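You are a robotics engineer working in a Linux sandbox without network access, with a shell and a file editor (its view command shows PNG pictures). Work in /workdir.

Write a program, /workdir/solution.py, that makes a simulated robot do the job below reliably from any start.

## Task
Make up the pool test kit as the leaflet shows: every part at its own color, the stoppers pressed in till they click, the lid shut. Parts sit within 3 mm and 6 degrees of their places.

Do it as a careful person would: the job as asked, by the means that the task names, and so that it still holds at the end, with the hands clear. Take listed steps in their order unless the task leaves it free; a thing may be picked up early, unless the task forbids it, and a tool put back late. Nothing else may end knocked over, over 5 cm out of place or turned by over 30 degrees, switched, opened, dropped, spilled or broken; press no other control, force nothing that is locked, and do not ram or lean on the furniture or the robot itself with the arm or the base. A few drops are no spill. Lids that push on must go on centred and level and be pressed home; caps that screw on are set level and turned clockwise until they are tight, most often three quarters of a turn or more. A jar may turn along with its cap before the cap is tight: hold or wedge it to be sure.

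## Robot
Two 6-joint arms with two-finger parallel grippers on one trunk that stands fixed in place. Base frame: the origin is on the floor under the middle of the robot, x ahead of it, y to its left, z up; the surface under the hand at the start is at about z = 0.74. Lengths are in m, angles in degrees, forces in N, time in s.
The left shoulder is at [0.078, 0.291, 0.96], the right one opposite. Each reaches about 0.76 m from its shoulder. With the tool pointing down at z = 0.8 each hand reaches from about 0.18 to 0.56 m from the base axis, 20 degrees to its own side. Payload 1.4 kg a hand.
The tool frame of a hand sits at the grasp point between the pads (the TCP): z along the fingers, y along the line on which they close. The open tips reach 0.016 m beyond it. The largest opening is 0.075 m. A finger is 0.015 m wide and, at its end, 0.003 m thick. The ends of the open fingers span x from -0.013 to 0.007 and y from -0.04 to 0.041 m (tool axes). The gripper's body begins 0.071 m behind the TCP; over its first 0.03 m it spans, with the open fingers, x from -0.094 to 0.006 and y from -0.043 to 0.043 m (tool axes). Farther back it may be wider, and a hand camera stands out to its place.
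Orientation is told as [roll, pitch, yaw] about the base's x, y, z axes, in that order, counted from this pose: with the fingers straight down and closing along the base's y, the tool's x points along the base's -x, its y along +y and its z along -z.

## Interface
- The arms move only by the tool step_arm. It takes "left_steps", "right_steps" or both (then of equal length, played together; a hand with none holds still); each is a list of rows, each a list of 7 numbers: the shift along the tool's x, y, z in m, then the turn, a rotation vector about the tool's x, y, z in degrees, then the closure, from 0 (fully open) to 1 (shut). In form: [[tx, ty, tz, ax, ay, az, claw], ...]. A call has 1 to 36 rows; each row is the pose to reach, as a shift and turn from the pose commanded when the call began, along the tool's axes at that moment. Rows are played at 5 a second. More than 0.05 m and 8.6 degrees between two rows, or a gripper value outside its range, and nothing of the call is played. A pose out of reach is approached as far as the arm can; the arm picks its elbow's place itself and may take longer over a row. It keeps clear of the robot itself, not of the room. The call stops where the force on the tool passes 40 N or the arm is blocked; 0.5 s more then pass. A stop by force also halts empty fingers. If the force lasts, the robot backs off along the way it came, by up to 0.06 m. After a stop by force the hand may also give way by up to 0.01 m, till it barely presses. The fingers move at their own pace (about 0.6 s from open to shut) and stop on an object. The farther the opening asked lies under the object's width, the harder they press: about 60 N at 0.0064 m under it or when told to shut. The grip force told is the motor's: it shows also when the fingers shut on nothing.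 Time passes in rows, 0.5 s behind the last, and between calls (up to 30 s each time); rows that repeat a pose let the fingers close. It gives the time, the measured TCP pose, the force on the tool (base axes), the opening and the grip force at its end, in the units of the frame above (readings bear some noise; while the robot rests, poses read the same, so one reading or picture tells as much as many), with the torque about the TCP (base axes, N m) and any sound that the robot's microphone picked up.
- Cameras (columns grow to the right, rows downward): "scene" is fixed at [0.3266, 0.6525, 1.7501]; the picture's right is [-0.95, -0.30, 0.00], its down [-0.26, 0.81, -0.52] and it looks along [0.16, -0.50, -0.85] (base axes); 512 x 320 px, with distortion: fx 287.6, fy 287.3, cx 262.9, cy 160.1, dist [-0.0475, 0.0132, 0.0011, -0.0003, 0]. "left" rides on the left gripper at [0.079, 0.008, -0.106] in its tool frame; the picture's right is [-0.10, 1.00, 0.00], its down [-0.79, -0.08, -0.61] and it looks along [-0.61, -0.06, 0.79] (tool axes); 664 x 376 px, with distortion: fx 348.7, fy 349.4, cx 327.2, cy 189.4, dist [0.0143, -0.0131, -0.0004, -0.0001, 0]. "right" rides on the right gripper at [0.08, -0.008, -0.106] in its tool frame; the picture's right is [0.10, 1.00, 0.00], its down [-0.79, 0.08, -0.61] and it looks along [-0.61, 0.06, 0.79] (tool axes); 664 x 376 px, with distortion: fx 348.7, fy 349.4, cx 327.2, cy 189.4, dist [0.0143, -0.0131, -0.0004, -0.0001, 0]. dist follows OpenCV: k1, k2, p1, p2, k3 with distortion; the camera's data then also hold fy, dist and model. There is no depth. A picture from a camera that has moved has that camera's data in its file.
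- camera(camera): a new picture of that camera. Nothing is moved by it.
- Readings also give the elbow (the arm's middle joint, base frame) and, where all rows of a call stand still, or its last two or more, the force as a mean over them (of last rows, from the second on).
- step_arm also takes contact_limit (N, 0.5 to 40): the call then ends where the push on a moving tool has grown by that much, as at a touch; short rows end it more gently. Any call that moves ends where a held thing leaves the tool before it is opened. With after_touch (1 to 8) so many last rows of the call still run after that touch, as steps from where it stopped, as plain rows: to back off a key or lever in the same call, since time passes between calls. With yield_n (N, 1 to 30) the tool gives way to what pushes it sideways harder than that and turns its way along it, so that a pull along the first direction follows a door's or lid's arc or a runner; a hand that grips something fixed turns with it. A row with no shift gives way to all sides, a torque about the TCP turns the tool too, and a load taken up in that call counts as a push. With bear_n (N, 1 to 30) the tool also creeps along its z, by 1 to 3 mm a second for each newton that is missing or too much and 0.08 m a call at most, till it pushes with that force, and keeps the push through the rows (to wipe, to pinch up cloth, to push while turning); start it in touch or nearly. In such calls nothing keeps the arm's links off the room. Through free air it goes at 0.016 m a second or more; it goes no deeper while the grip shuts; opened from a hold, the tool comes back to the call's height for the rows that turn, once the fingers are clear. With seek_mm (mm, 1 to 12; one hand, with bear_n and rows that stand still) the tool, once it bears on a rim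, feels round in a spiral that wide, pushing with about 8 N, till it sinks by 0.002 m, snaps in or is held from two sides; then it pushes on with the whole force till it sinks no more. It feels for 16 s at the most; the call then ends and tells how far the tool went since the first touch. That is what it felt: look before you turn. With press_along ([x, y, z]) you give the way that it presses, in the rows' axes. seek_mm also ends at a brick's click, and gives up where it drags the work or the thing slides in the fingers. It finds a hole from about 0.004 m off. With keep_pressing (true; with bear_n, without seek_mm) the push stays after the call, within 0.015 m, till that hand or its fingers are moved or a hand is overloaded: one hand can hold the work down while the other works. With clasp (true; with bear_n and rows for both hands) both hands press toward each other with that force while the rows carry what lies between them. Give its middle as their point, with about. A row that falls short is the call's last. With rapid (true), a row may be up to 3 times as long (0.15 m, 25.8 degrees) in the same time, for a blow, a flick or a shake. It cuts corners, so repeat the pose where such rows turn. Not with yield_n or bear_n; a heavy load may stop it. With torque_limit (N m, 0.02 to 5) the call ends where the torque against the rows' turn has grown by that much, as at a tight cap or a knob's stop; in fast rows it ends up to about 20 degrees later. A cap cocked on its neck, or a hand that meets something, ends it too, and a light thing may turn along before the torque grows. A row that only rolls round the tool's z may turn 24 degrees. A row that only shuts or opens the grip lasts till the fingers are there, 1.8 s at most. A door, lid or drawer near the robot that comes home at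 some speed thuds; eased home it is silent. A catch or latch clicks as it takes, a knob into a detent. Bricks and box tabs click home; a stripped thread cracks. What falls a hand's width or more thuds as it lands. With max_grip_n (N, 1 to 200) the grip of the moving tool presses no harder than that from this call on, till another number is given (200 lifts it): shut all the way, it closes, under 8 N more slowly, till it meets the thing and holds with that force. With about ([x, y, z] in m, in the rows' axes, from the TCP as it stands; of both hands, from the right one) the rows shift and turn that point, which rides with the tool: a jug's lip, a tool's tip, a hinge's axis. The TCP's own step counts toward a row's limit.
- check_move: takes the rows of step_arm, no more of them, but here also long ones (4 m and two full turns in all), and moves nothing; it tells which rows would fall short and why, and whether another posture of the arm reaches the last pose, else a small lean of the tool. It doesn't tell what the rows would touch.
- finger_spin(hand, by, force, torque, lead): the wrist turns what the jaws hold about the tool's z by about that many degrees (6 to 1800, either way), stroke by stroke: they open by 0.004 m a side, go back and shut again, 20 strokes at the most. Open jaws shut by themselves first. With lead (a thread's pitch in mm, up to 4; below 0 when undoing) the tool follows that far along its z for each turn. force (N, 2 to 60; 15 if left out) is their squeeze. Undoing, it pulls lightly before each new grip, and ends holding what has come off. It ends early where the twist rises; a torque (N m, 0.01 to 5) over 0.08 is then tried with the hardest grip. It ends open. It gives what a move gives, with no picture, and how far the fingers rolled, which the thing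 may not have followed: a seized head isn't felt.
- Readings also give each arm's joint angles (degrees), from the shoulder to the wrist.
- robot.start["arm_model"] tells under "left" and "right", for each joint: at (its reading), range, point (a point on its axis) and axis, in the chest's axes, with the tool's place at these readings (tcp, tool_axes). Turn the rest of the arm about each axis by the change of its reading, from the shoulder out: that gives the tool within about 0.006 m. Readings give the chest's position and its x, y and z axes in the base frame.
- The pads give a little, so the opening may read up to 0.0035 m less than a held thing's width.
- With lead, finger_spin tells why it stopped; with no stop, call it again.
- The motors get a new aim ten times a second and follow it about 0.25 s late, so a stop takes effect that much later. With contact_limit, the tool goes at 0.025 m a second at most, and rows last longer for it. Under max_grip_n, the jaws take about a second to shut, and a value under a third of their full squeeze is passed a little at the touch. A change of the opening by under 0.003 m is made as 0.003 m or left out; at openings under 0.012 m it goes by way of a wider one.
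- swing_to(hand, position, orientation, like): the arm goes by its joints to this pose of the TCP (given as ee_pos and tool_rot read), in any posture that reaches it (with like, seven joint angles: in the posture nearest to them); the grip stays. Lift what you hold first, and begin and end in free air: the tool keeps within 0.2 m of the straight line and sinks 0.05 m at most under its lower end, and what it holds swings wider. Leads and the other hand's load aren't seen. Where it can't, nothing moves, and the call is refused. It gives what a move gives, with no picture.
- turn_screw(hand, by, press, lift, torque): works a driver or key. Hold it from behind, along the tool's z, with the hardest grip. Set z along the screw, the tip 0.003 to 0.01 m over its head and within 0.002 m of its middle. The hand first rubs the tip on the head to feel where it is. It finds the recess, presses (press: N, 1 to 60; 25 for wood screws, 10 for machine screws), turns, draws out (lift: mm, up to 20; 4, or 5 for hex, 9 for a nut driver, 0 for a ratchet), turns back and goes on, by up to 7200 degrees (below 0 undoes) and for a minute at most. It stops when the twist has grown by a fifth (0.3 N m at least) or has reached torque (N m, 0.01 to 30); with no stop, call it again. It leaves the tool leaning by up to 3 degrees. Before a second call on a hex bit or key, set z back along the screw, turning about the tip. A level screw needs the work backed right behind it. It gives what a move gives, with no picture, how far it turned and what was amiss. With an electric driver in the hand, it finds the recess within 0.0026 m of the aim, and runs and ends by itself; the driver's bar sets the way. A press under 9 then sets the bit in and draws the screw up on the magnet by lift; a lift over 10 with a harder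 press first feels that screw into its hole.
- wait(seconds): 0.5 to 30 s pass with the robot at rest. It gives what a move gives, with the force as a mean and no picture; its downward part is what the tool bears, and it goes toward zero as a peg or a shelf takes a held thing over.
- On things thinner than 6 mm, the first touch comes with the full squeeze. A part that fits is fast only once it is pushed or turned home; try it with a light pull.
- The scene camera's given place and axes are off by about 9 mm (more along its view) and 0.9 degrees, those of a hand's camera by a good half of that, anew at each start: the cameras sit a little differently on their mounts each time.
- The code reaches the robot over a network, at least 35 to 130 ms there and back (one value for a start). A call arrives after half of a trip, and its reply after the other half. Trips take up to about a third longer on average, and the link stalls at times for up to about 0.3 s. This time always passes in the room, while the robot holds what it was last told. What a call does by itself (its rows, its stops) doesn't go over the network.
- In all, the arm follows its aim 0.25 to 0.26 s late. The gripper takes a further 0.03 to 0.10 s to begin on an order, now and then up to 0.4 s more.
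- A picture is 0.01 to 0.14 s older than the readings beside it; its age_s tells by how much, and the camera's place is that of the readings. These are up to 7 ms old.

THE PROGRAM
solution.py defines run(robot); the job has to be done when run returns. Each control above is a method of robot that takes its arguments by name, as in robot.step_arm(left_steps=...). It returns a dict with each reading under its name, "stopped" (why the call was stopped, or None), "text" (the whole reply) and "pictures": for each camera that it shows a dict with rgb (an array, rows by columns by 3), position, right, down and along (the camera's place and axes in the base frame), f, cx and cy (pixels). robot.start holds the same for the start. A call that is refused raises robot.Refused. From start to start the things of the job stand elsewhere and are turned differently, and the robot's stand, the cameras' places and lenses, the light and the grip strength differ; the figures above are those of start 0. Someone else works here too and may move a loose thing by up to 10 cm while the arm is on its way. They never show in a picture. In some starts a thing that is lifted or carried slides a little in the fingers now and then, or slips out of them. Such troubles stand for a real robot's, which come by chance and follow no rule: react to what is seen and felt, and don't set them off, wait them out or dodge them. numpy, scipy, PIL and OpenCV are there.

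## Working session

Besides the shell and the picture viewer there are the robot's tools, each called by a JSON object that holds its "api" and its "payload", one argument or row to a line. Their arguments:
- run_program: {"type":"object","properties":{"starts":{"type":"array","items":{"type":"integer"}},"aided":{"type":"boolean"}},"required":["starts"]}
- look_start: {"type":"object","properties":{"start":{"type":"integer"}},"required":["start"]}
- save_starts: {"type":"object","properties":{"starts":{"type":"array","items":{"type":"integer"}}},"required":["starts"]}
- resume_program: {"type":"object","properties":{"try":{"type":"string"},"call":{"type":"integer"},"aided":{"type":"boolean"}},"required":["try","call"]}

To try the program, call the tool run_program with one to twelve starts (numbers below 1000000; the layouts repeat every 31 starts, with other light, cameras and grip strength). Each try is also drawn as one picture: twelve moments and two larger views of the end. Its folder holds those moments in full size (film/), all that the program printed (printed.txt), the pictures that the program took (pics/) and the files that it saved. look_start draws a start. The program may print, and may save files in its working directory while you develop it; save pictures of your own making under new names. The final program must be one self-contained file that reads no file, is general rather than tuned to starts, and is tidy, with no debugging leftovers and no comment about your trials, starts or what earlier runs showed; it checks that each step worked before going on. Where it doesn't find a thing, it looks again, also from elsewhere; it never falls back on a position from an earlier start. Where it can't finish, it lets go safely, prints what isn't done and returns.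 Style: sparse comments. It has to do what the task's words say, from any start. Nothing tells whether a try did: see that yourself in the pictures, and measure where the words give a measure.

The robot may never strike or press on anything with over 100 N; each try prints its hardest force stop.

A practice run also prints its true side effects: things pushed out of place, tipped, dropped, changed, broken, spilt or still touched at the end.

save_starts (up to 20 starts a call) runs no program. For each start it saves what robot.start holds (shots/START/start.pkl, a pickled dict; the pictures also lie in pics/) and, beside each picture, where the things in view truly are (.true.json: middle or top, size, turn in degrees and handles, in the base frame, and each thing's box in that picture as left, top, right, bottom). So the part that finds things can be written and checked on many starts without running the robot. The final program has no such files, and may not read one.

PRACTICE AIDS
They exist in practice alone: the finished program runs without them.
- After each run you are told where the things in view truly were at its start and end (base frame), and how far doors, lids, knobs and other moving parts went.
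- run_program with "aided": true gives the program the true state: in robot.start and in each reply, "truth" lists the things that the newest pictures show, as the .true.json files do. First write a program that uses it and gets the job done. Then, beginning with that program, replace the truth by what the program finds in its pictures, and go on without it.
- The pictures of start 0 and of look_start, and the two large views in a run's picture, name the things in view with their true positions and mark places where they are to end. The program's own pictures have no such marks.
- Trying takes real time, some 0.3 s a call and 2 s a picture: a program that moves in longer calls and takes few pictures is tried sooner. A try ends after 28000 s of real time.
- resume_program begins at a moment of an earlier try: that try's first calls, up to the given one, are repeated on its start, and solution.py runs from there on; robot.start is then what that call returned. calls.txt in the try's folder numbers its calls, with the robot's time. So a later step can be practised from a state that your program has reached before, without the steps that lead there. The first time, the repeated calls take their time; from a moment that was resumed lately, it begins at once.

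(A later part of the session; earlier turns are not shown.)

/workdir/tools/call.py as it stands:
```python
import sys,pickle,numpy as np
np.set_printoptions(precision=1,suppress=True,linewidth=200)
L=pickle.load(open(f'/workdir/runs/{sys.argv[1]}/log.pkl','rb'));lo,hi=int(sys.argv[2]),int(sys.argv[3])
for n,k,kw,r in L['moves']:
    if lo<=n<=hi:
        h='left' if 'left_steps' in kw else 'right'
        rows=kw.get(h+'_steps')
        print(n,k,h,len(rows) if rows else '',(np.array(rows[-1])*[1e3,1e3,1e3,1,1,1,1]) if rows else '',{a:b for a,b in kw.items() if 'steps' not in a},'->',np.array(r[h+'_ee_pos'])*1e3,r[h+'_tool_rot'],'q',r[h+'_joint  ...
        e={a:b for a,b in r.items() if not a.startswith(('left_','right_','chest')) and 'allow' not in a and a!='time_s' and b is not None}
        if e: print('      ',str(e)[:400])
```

```bash
cd /workdir && grep -l 'left the tool' runs/*/debug.txt runs/*/printed.txt 2>/dev/null | cut -d/ -f2 | sort -u | while read r; do echo "$r: $(cat runs/$r/debug.txt runs/$r/printed.txt 2>/dev/null | grep 'left the tool' | head -1 | cut -c1-90)"; done; grep -c '^\[[0-9]* [0-9]*s\] block .* tilt' runs/*/debug.txt | grep -v ':0' | tr '\n' ' '; cd tools; python call.py 040_start11 101 103 2>&1 | cut -c1-200; python call.py 039_start11 101 102 | cut -c1-200
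```

```text
022_start4: block: the left arm was stopped: stopped in row 8 (left hand): the held thing left the too
022_start7: block: the right arm was stopped: stopped in row 5 (right hand): the held thing left the t
023_start4: [139 67s] !! white: the right arm was stopped: stopped in row 6 (right hand): the held thi
034_start11: [469 144s] !! block: the right arm was stopped: stopped in row 5 (right hand): the held th
035_start7: [479 104s] !! block: the right arm was stopped: stopped in row 5 (right hand): the held th
040_start11: [102 4s] !! the right arm was stopped: stopped in row 6 (right hand): the held thing left 
runs/023_start0/debug.txt:1 runs/023_start5/debug.txt:1 runs/024_start0/debug.txt:1 runs/026_start1/debug.txt:2 runs/026_start2/debug.txt:1 runs/026_start4/debug.txt:1 runs/027_start3/debug.txt:2 runs/027_start6/debug.txt:2 runs/027_start8/debug.txt:1 runs/031_start13/debug.txt:1 runs/031_start3/debug.txt:2 runs/034_start0/debug.txt:1 runs/034_start11/debug.txt:2 runs/034_start12/debug.txt:1 runs/034_start14/debug.txt:2 runs/034_start9/debug.txt:2 runs/035_start1/debug.txt:1 runs/035_start11/debug.txt:1 runs/035_start2/debug.txt:1 runs/035_start7/debug.txt:2 runs/036_start11/debug.txt:1 runs/037_start11/debug.txt:1 runs/038_start11/debug.txt:1 runs/039_start11/debug.txt:1 runs/040_start11/debug.txt:1 101 step_arm right 2 [ 0.  0.  0.  0. -0.  0.  1.] {'max_grip_n': 60} -> [ 336.6 -298.5  812. ] [-0.2, -14.1, -97.3] q [-0.1, 13.8, 0.0, 128.8, 39.3, 104.0, 97.4] gap 0.0277 F [-0.4, 0.3, 0.6]
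102 step_arm right 9 [ -25.3    2.4 -112.7   -0.9    0.5    0.3    1. ] {} -> [ 338.8 -297.5  881.4] [0.5, -14.0, -97.4] q [0.1, 5.4, 0.0, 120.6, 55.3, 103.9, 97.6] gap 0.0 F [0.5, -0.9, -1.0]
       {'stopped': 'stopped in row 6 (right hand): the held thing left the tool; the commanded pose is now the measured one', 'stopped in row 6 (right hand)': 'the held thing left the tool; the comman
103 wait right   {'seconds': 1} -> [ 338.8 -297.5  881.5] [0.5, -14.0, -97.4] q [0.1, 5.4, 0.0, 120.5, 55.4, 103.9, 97.6] gap 0.0 F [1.4, -0.3, -0.5]
101 step_arm right 2 [-0.  0.  0. -0. -0.  0.  1.] {'max_grip_n': 60} -> [ 336.9 -297.8  812.6] [-0.3, -14.1, -97.4] q [0.0, 13.9, 0.0, 128.5, 39.7, 104.0, 97.7] gap 0.0277 F [-1.3, 1.1, 1.0]
102 step_arm right 9 [ -25.2    2.4 -112.7   -0.9    0.5    0.3    1. ] {} -> [ 338.6 -296.8  921.4] [-0.4, -14.1, -97.4] q [0.2, 3.6, 0.0, 113.0, 65.7, 103.9, 97.9] gap 0.0277 F [0.3, -0.9, -4.0]
```

```bash
cd /workdir && for r in 035_start7 035_start11 034_start11 035_start2; do echo == $r; grep -E ' tilt .* lid | held ' runs/$r/debug.txt | sed -E 's/\[ +/[/g; s/ +/ /g' | awk '/ lid /{printf "\n%s %s t%s: ", $3,$4,$(NF-5)} / held /{gsub(/[\[\]]/,""); printf "(%.2f x%.1f z%.1f r%.0f) ", $4,$7,$9,$11}' | cut -c1-170; echo; done
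```

```text
== 035_start7

yellow left t40.0: (0.72 x-0.9 z-1.5 r12) (0.67 x-1.1 z-1.2 r6) (0.67 x-1.2 z-1.1 r2) 
black left t30.0: (0.85 x-2.1 z-0.4 r10) (0.83 x-2.1 z-0.5 r13) (0.86 x-2.2 z-0.3 r10) 
orange left t30.0: (0.59 x-0.2 z0.0 r1) (0.49 x-0.1 z-0.1 r2) (0.49 x-0.1 z-0.1 r2) 
red left t25.0: (0.49 x-0.8 z-0.6 r15) (0.62 x-1.1 z-0.3 r9) (0.60 x-1.1 z-0.3 r9) 
white right t60.0: (0.62 x-1.1 z-0.9 r7) (0.71 x0.1 z-0.8 r4) (0.70 x-0.1 z-0.8 r6) 
brown right t15.0: (0.69 x-1.4 z0.0 r17) (0.75 x-1.3 z-0.1 r18) (0.68 x-1.4 z0.2 r14) 
purple left t15.0: (0.62 x0.6 z0.4 r-2) (0.45 x0.6 z0.3 r-1) (0.46 x0.7 z0.1 r2) 
blue left t10.0: (0.53 x3.6 z0.6 r-9) (0.66 x3.6 z0.5 r-8) (0.74 x3.6 z0.5 r-8) 
green left t15.0: (0.45 x1.3 z1.1 r-1) (0.71 x1.3 z1.2 r-2) (0.69 x1.3 z1.2 r-2) 
pink left t15.0: (0.51 x0.2 z-0.3 r1) (0.83 x0.0 z0.0 r-1) (0.79 x-0.1 z0.1 r-1) 
stirrer right t15.0: (0.72 x-0.2 z0.6 r-1) (0.69 x0.2 z-0.1 r-8) (0.74 x0.1 z-0.3 r-9) (0.69 x-0.0 z-0.2 r-4) (0.66 x-0.1 z0.6 r0) 
stirrer right t15.0: (0.77 x-0.7 z0.5 r4) (0.77 x0.4 z0.6 r-8) (0.72 x-0.3 z0.6 r-2) (0.63 x-0.3 z0.4 r1) (0.67 x-0.3 z0.3 r2) 
tube right t15.0: (0.52 x1.0 z0.8 r-4) (0.64 x0.1 z1.1 r5) (0.70 x0.1 z1.0 r4) 
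teal stopper t5.0: (0.78 x0.5 z-0.1 r2) (0.61 x0.5 z-0.1 r1) (0.61 x0.2 z0.1 r7) (0.61 x0.2 z0.1 r7) (0.56 x-0.0 z-0.1 r5) 
block right t15.0: (0.00 x0.0 z0.0 r0) 
block right t15.0: (0.65 x-0.4 z-0.0 r5) (0.97 x1.0 z-3.2 r4) (0.96 x1.0 z-3.2 r5) 
yellow slide t15.0: (0.78 x-1.1 z0.2 r6) (0.66 x-1.1 z0.3 r6) (0.70 x-0.7 z0.5 r-1) (0.68 x-0.9 z0.7 r-2) (0.65 x-0.6 z0.5 r-0) 
red slide t15.0: (0.81 x-1.5 z0.3 r8) (0.82 x-1.5 z0.3 r8) (0.80 x-0.8 z0.5 r-4) (0.77 x-0.8 z0.5 r-4) (0.75 x-0.6 z0.3 r-2) 
yellow stopper t5.0: (0.72 x0.2 z-0.1 r-5) (0.80 x0.2 z-0.4 r-4) (0.88 x1.3 z-0.5 r-24) (0.84 x1.4 z-0.5 r-24) (0.84 x1.9 z-0.1 r-24) 
red stopper t15.0: (0.41 x1.0 z0.3 r-3) (0.76 x1.1 z0.9 r-7) (0.70 x2.0 z1.1 r-17) (0.73 x2.5 z0.9 r-13) (0.81 x2.8 z1.1 r-19) 

== 035_start11

yellow left t45.0: (0.40 x-0.2 z0.3 r6) (0.43 x-0.3 z0.4 r6) (0.40 x-0.2 z0.4 r4) 
black left t35.0: (0.68 x-0.8 z0.0 r6) (0.69 x-0.9 z0.1 r6) (0.69 x-0.8 z-0.2 r13) 
orange left t30.0: (0.51 x-0.5 z-0.2 r2) (0.60 x-0.5 z-0.2 r5) (0.61 x-0.4 z-0.3 r6) 
red left t30.0: (0.55 x-1.2 z-2.2 r19) (0.80 x-1.6 z-1.8 r9) (0.76 x-1.8 z-1.6 r5) 
white right t35.0: (0.46 x0.1 z-0.4 r-1) (0.52 x0.7 z-0.7 r-3) (0.54 x-0.4 z-0.5 r3) 
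brown right t20.0: (0.57 x-1.6 z-1.1 r11) (0.49 x-1.4 z-1.7 r17) (0.33 x-1.8 z-1.0 r10) 
purple left t35.0: (0.41 x0.5 z1.4 r3) (0.57 x0.8 z1.2 r6) (0.56 x0.8 z1.2 r5) 
blue left t50.0: (0.66 x-1.1 z0.2 r5) (0.67 x-1.0 z0.1 r6) (0.62 x-1.1 z0.2 r3) 
green left t25.0: (0.51 x-1.6 z-0.3 r14) (0.83 x-1.8 z0.1 r5) (0.77 x-1.7 z-0.1 r8) 
pink left t20.0: (0.63 x-1.7 z-0.1 r11) (0.94 x-2.0 z0.3 r6) (0.90 x-2.0 z0.3 r7) 
stirrer right t40.0: (0.69 x0.1 z-0.2 r-1) (0.67 x-0.4 z-0.4 r2) (0.61 x-0.1 z0.2 r1) (0.55 x-0.3 z0.8 r2) (0.60 x0.0 z-0.8 r-1) 
tube right t15.0: (0.58 x1.5 z1.2 r-0) (0.73 x1.7 z0.9 r-2) (0.70 x1.4 z1.3 r-2) 
teal stopper t15.0: (0.64 x-0.2 z-0.6 r-5) (0.46 x-0.5 z-0.5 r-3) (0.46 x-0.2 z-0.3 r-10) (0.39 x-0.0 z-0.1 r-12) (0.41 x0.0 z-0.1 r-15) 
block right t15.0: (0.54 x1.0 z0.9 r1) (0.94 x-0.5 z0.1 r6) (0.95 x-0.5 z0.1 r6) 
yellow slide t45.0: (0.76 x-1.2 z-0.0 r3) (0.58 x-0.1 z-0.1 r-11) (0.55 x-0.9 z0.9 r-7) (0.49 x0.6 z0.0 r-9) (0.42 x0.8 z0.0 r-10) (0.46 x-0.3 z0.0 r-9) (0.48 x0.1 z0.0 r
red slide t60.0: (0.68 x-1.0 z0.2 r2) (0.55 x-0.8 z0.0 r-1) (0.60 x-0.8 z0.0 r-2) (0.52 x-0.5 z0.0 r-4) (0.56 x-0.6 z-0.0 r-2) 
yellow stopper t15.0: (0.56 x-1.4 z-1.4 r-1) (0.79 x-1.2 z-1.6 r-0) (0.65 x0.3 z-0.2 r-15) (0.53 x0.1 z-0.2 r-13) (0.53 x0.0 z-0.3 r-12) 
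red stopper t15.0: (0.66 x0.7 z0.1 r-7) (0.71 x0.9 z0.0 r-7) (0.71 x0.5 z-0.3 r-15) (0.63 x0.4 z-0.1 r-13) (0.71 x0.4 z-0.2 r-27) 

== 034_start11

yellow left t45.0: (0.46 x-1.7 z-1.2 r15) (0.47 x-1.9 z-1.1 r13) (0.47 x-1.9 z-1.1 r15) 
black left t35.0: (0.67 x-0.3 z-0.2 r4) (0.77 x-0.5 z-0.1 r2) (0.80 x-0.3 z-0.2 r5) 
orange left t30.0: (0.58 x-0.7 z-0.3 r2) (0.60 x-0.5 z-0.5 r5) (0.58 x-0.6 z-0.4 r4) 
red left t30.0: (0.48 x-1.2 z-0.1 r23) (0.80 x-1.7 z0.3 r17) (0.73 x-1.7 z0.3 r16) 
white right t40.0: (0.49 x1.9 z2.1 r-9) (0.57 x2.3 z1.9 r-10) (0.57 x-0.4 z1.9 r10) 
brown right t20.0: (0.65 x-1.2 z-1.6 r10) (0.47 x-1.1 z-1.7 r11) (0.36 x-1.4 z-1.3 r5) 
purple left t35.0: (0.42 x0.2 z1.0 r2) (0.57 x0.5 z0.8 r3) (0.52 x0.4 z0.9 r1) 
blue left t50.0: (0.73 x0.3 z1.6 r3) (0.69 x0.2 z1.6 r3) (0.68 x0.3 z1.5 r1) 
green left t25.0: (0.55 x-1.6 z-0.5 r19) (0.77 x-1.9 z-0.0 r9) (0.81 x-1.9 z-0.0 r9) 
pink left t20.0: (0.54 x-1.1 z-0.1 r4) (0.92 x-1.5 z0.4 r-2) (0.91 x-1.6 z0.4 r-0) 
stirrer right t40.0: (0.76 x0.2 z0.3 r-3) (0.56 x-0.2 z0.3 r0) (0.54 x-0.2 z0.5 r-0) (0.54 x-0.3 z0.9 r0) (0.52 x-0.0 z0.9 r-1) 
stirrer right t15.0: (0.71 x0.1 z-0.1 r-0) (0.39 x0.4 z0.5 r-3) (0.40 x-0.2 z-0.2 r-2) (0.41 x-0.0 z-0.0 r-5) (0.46 x-0.1 z-0.6 r-6) 
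tube right t15.0: (0.55 x1.8 z1.4 r3) (0.73 x1.9 z1.2 r4) (0.67 x1.6 z1.6 r4) 
teal stopper t15.0: (0.59 x-0.4 z-0.6 r-5) (0.41 x-0.4 z-0.6 r-3) (0.41 x-0.1 z-0.3 r-13) (0.46 x0.1 z-0.2 r-11) (0.49 x0.2 z-0.1 r-13) 
block right t15.0: (0.00 x0.0 z0.0 r0) 
block right t15.0: (0.53 x0.3 z0.8 r5) (0.94 x-2.2 z-4.7 r24) (0.95 x-2.4 z-4.8 r24) 

== 035_start2

yellow left t15.0: (0.51 x-0.3 z0.4 r0) (0.79 x-0.5 z0.6 r-0) (0.77 x-0.4 z0.6 r-1) 
black left t30.0: (0.77 x0.2 z1.8 r3) (0.75 x0.4 z1.6 r6) (0.72 x0.2 z1.8 r1) 
orange left t30.0: (0.46 x-1.3 z-0.6 r11) (0.52 x-1.2 z-0.5 r8) (0.48 x-1.3 z-0.5 r5) 
red left t25.0: (0.72 x-1.3 z-0.3 r14) (0.77 x-1.6 z0.1 r9) (0.69 x-1.8 z0.2 r9) 
white right t20.0: (0.76 x-3.3 z-0.8 r12) (0.66 x-3.2 z-1.0 r15) (0.61 x-3.3 z-1.0 r17) 
brown right t30.0: (0.59 x0.1 z0.2 r9) (0.70 x0.5 z0.6 r-5) (0.59 x0.8 z0.1 r5) 
purple left t25.0: (0.85 x-0.8 z-0.8 r6) (0.60 x-0.7 z-0.8 r7) (0.53 x-0.8 z-0.8 r6) 
blue left t15.0: (0.69 x-2.8 z-0.7 r13) (0.84 x-3.2 z-0.1 r8) (0.76 x-3.2 z-0.1 r9) 
green left t15.0: (0.73 x-1.0 z-0.6 r10) (0.86 x-0.4 z0.2 r0) (0.81 x-0.4 z0.2 r1) 
pink left t15.0: (0.45 x2.4 z0.2 r-4) (0.88 x1.9 z0.9 r-11) (0.84 x1.9 z1.0 r-11) 
stirrer right t35.0: (0.77 x0.6 z0.2 r-3) (0.65 x-0.1 z0.2 r0) (0.63 x0.1 z-0.7 r-2) (0.63 x0.3 z-0.8 r-4) (0.61 x0.3 z-0.8 r-4) 
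stirrer right t20.0: (0.69 x0.4 z-0.3 r-5) (0.64 x-0.1 z-0.3 r-6) (0.68 x-0.5 z0.3 r-3) (0.67 x-1.5 z0.6 r2) (0.66 x-1.1 z1.5 r1) 
tube right t25.0: (0.53 x1.6 z0.7 r-4) (0.74 x2.3 z0.4 r-9) (0.77 x2.5 z0.2 r-9) 
teal stopper t15.0: (0.39 x0.9 z0.2 r-7) (0.54 x0.7 z0.0 r-5) (0.54 x0.2 z-0.3 r-10) (0.67 x0.3 z-0.3 r-12) (0.67 x0.2 z-0.3 r-12) 
block right t15.0: (0.63 x-1.4 z1.3 r15) (0.95 x-0.9 z0.4 r6) (0.94 x-0.9 z0.4 r6) 
yellow slide t60.0: (0.67 x-0.6 z0.0 r2) (0.53 x-0.1 z-0.0 r-1) (0.52 x-0.4 z0.0 r-1) (0.53 x-0.4 z0.0 r-1) (0.56 x-0.4 z0.0 r-1) (0.45 x-0.8 z0.0 r-0) (0.47 x-0.6 z0.0 r
red slide t60.0: (0.80 x-0.5 z0.5 r2) (0.69 x0.1 z-0.0 r-1) (0.68 x0.0 z-0.0 r-1) (0.66 x-0.0 z-0.0 r-1) (0.63 x0.0 z-0.0 r-1) 
yellow stopper t15.0: (0.41 x-0.2 z-0.6 r-4) (0.57 x-0.1 z-1.0 r-4) (0.59 x0.8 z-1.3 r-18) (0.62 x0.8 z-1.2 r-18) (0.59 x0.8 z-1.1 r-18) 
red stopper t30.0: (0.38 x-0.7 z-1.5 r0) (0.78 x-0.8 z-1.7 r2) (0.75 x0.1 z-0.9 r-6) (0.57 x0.6 z-1.0 r-8) (0.57 x1.3 z-0.3 r-16) 
```

```bash
cd /workdir && ls && wc -l src/*.py dev/*.py
```

```text
build.sh
dev
pics
runs
shots
snap
solution.py
src
start0
tools
v
   261 src/a_base.py
   181 src/b_vision.py
   136 src/c_case.py
   447 src/d_parts.py
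   115 src/e_space.py
   215 src/f_arm.py
   161 src/g_survey.py
   154 src/h_plan.py
   225 src/i_job.py
   186 src/j_sight.py
   397 src/k_job.py
    24 src/l_run.py
     9 dev/collect.py
     1 dev/none.py
     1 dev/short.py
    74 dev/util.py
    14 dev/x1.py
    44 dev/x10.py
    47 dev/x11.py
     6 dev/x2.py
    25 dev/x3.py
    23 dev/x4.py
    26 dev/x5.py
    52 dev/x6.py
    24 dev/x7.py
    20 dev/x8.py
    23 dev/x9.py
  2891 total
```

```bash
cd /workdir && cat dev/x11.py && cat dev/util.py && cat build.sh
```

```text
exec(open('/workdir/dev/x10.py').read().split('def run')[0])
def wall_tool(frame,u,cam,slope,opening,depth=.006):
    up=np.sign(frame[2,1])
    z=np.array([0,-up*np.sin(slope),-np.cos(slope)]);x=np.array([cam,0,0]);y=np.cross(z,x)
    T=pose(np.c_[x,y,z],(u,0,.08));low=-np.sign(y[1]*up)
    return frame@T@shift(.001,-low*(opening/2+.0017),depth-.0155)
def run(robot):
    spy,j=resumed(robot,RUN,int(MARK));part=j.parts['block']
    def relook(arm):
        seen,fit=j.sight(arm.look(),part,part.pose,[])
        if fit.share>.6: part.pose=seen
        else: j.find_again(part)
    try:
        arm=lay(j,part)
        for press,spin,dx in((.015,40,0),(.025,-40,.03)):
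            mid=apply(part.pose,.04*UP)
            opts=[pose(tool_axes(yaw_of(part.pose)+a,rad(0)),[*mid[:2],TABLE+.028+.016]) for a in(np.pi/2,-np.pi/2)]
            tool=min(opts,key=lambda t:abs(arm.joints_for(t@standing(0,0,-rad(spin),0))[5]));arm.claw=0
            j.move(arm,arm.joints_for(shift(z=.08)@tool));arm.glide([tool]);low=shift(z=-press)@tool
            arm.glide([low],.006,touching=True);arm.look();debug('pressed',arm.force,true_of(part),SPY.truth['twin comparator block'].get('yaw'))
            G=shift(dx)@shift(*mid)@standing(0,0,rad(spin),0)@shift(*-mid)
            arm.play(arm.joints_for(np.array(in_steps([low,G@low],.01))),True)
            arm.look();debug('DRAG',spin,arm.force,true_of(part),SPY.truth['twin comparator block'].get('yaw'))
            arm.ease();arm.glide([shift(z=.08)@G@tool]);part.pose=G@part.pose;relook(arm)
        for slope,squeeze in((25,60),(35,60),(25,20),(45,60)):
            best=None;op=.03
            for u,cam in itertools.product((.04,-.04),(1,-1)):
                tool=wall_tool(part.pose,u,cam,rad(slope),op)
                way=[tool,tool@shift(z=-.02),tool@shift(z=-.05),shift(z=.08)@tool@shift(z=-.06)]
                q=arm.joints_for(np.array(way+[shift(z=.04)@tool]))
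                room=room_for(arm,np.nan_to_num(q),op,j.things(part)+j.rack.solids(j.rack.pose)+[case_box(j.case),table_solid()]).min()
                c=strain(q).max()+.3*abs(q[0,5])+100*(room<.001);debug('  opt',u,cam,c,room,np.degrees(q[0]))
                if c<50 and(best is None or c<best[0]): best=c,tool,way
            if best is None: continue
            _,tool,way=best;arm.claw=1-op/WIDEST
            j.move(arm,arm.joints_for(way[-1]));arm.glide(way[2:0:-1]);arm.settle(way[1],.001)
            seen,fit=j.sight(arm.look(),part,part.pose,[])
            if fit.share>.5: tool=seen@inv(part.pose)@tool;part.pose=seen
            arm.glide([tool@shift(z=-.012)],.005);arm.settle(tool@shift(z=-.012),.001)
            arm.glide([tool@shift(z=.002)],.004);p=arm.look();draw('in',p,[]);debug('before',arm.miss(tool)*1e3,true_of(part))
            arm.set_gap(0,max_grip_n=squeeze);draw('pinch',arm.look(),[]);debug('PINCH',slope,squeeze,arm.gap*1e3,arm.grip,true_of(part))
            with contextlib.suppress(Trouble):
                arm.glide([shift(z=.05)@tool],.006);draw('up',arm.look(),[]);debug('  lifted',arm.gap*1e3,true_of(part))
                arm.glide([shift(z=.004)@tool],.006)
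            arm.set_gap(op);arm.glide([t@inv(way[0])@tool for t in way[1:]]);relook(arm)
    except (Stuck,Trouble) as e: print(e)
    finally: finish(spy,j)
import pickle, time, sys, types, traceback, os
np.set_printoptions(precision=2, suppress=True, linewidth=190)
SPY=None
def debug(*a):
    t=' '.join(str(np.round(x,3) if isinstance(x,(float,np.floating)) else x) for x in a)
    if SPY: open('debug.txt','a').write(f'[{SPY.n} {time.process_time():.0f}s] {t}\n')
    else: sys.stdout.write(t+'\n')
def print(*a,_p=print,**k):
    _p(*a,**k)
    if SPY: debug('!!',*a)
def extras(r): return {k:v for k,v in r.items() if not k.startswith(('left_','right_','chest')) and 'allow' not in k and k not in('text','pictures','truth','time_s') and v is not None}
def draw(tag,p,fits):
    if SPY is None: return
    im=cv2.resize(np.ascontiguousarray(p.rgb[...,::-1]),None,fx=2,fy=2,interpolation=cv2.INTER_CUBIC)
    for f in fits:
        if f is None: continue
        for u,m in zip(p.project(apply(f.pose,f.edges[:,0])),f.miss): cv2.circle(im,tuple((2*u+.5).round().astype(int)),1,(0,255,0) if abs(m)<.9 else (255,0,255),-1)
    cv2.imwrite(f'd{SPY.n:04d}_{tag}.jpg',im[::-1,::-1],[cv2.IMWRITE_JPEG_QUALITY,80])
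class Spy:
    def __init__(s,robot,n=0):
        global SPY; SPY=s
        s.r=robot; s.start=robot.start; s.Refused=robot.Refused; s.log=[]; s.last=robot.start; s.n=n; s.truth={}; s.marks={}; s.moves=[]
    def __getattr__(s,k):
        def call(**kw):
            s.n+=1; r=getattr(s.r,k)(**kw)
            for t in r.get('truth') or []: s.truth[t['name']]=t
            if k=='camera':
                d=dict(r['pictures'][kw['camera']]); d['rgb']=cv2.imencode('.png',np.asarray(d['rgb']))[1]
                s.log.append(dict(h=kw['camera'],n=s.n,r={a:b for a,b in s.last.items() if a not in('pictures','text')},pic=d,truth=r.get('truth')))
            elif 'left_ee_pos' in r: s.last=r; s.moves.append((s.n,k,kw,{a:b for a,b in r.items() if a not in('pictures','text','truth')}))
            return r
        return call
    def mark(s,j):
        s.marks[s.n]=pickle.dumps(state_of(j))
    def save(s,**kw):
        pickle.dump(dict(log=s.log,start=dict(s.start),truth=s.truth,marks=s.marks,moves=s.moves,**kw),open('log.pkl','wb'))
def plain(o): return {k:v for k,v in vars(o).items() if isinstance(v,(np.ndarray,float,int,bool,type(None)))}
PART_STATE=('pose','placed','lost','sought','sunk')
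def state_of(j):
    return dict(job=plain(j),arms=[plain(a) for a in j.arms],parts={p.name:{k:getattr(p,k) for k in PART_STATE} for p in(*j.parts.values(),j.rack)},members=[p.name for p in j.rack.members])
def restore(j,st):
    vars(j).update(st['job'])
    for a,d in zip(j.arms,st['arms']): vars(a).update(d)
    for p in(*j.parts.values(),j.rack): vars(p).update(st['parts'][p.name])
    j.rack.members={p:v for p,v in j.rack.members.items() if p.name in st['members']}
def resumed(robot,run,n):
    L=pickle.load(open(f'/workdir/runs/{run}/log.pkl','rb'))
    spy=Spy(robot,n);j=Job(types.SimpleNamespace(start=L['start']))
    if n in L.get('marks',{}): restore(j,pickle.loads(L['marks'][n]))
    else:
        for a,e in zip(j.arms,L['errors']): a.base,a.sag,a.zeros,a.lens=e[:4];a.claw=1
        j.case=L['case']
        for e in L['log']:
            a=j.arms[e['h']=='right'];a.read(e['r']);d=dict(e['pic']);d['rgb']=cv2.imdecode(d['rgb'],1);j.pictures.append(Picture(d,a))
        j.balance_colours();j.find_parts()
    if not j.pictures:
        for a in j.arms:
            e=[e for e in L['log'] if e['h']==a.name][1];a.read(e['r']);d=dict(e['pic']);d['rgb']=cv2.imdecode(d['rgb'],1);j.pictures.append(Picture(d,a))
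    for a in j.arms:
        a.robot=spy;a.read(robot.start)
        b=Arm(types.SimpleNamespace(start=L['start']),a.name)
        for m,k,kw,r in L['moves']:
            rows=kw.get(a.name+'_steps')
            if m<=n and rows: b.read(r);b.aim=b.reading() if r['stopped'] else b.aim@step(np.r_[rows[-1][:3],rad(rows[-1][3:6])])
        a.aim=b.aim
    spy.start=L['start'];spy.mark(j)
    return spy,j
def finish(spy,j): spy.mark(j);spy.save(case=j.case,errors=[(a.base,a.sag,a.zeros,a.lens) for a in j.arms])
VERBOSE=False
def true_of(part):
    for t in [t for e in SPY.log[:-3:-1] for t in e['truth'] or []]:
        n=t['name'].replace(' reagent bottle','').replace('large ','').replace(' color slide',' slide').replace('twin comparator ','').replace('sample ','')
        if n==part.name: return f"true {t['centre']} tilt {t.get('tilt')} z {t.get('foot_top_z')}"
    return ''
#!/bin/bash
cd /workdir; cat src/*.py ${1:+dev/util.py} $@ > solution.py; python3 -c "import solution" 
```

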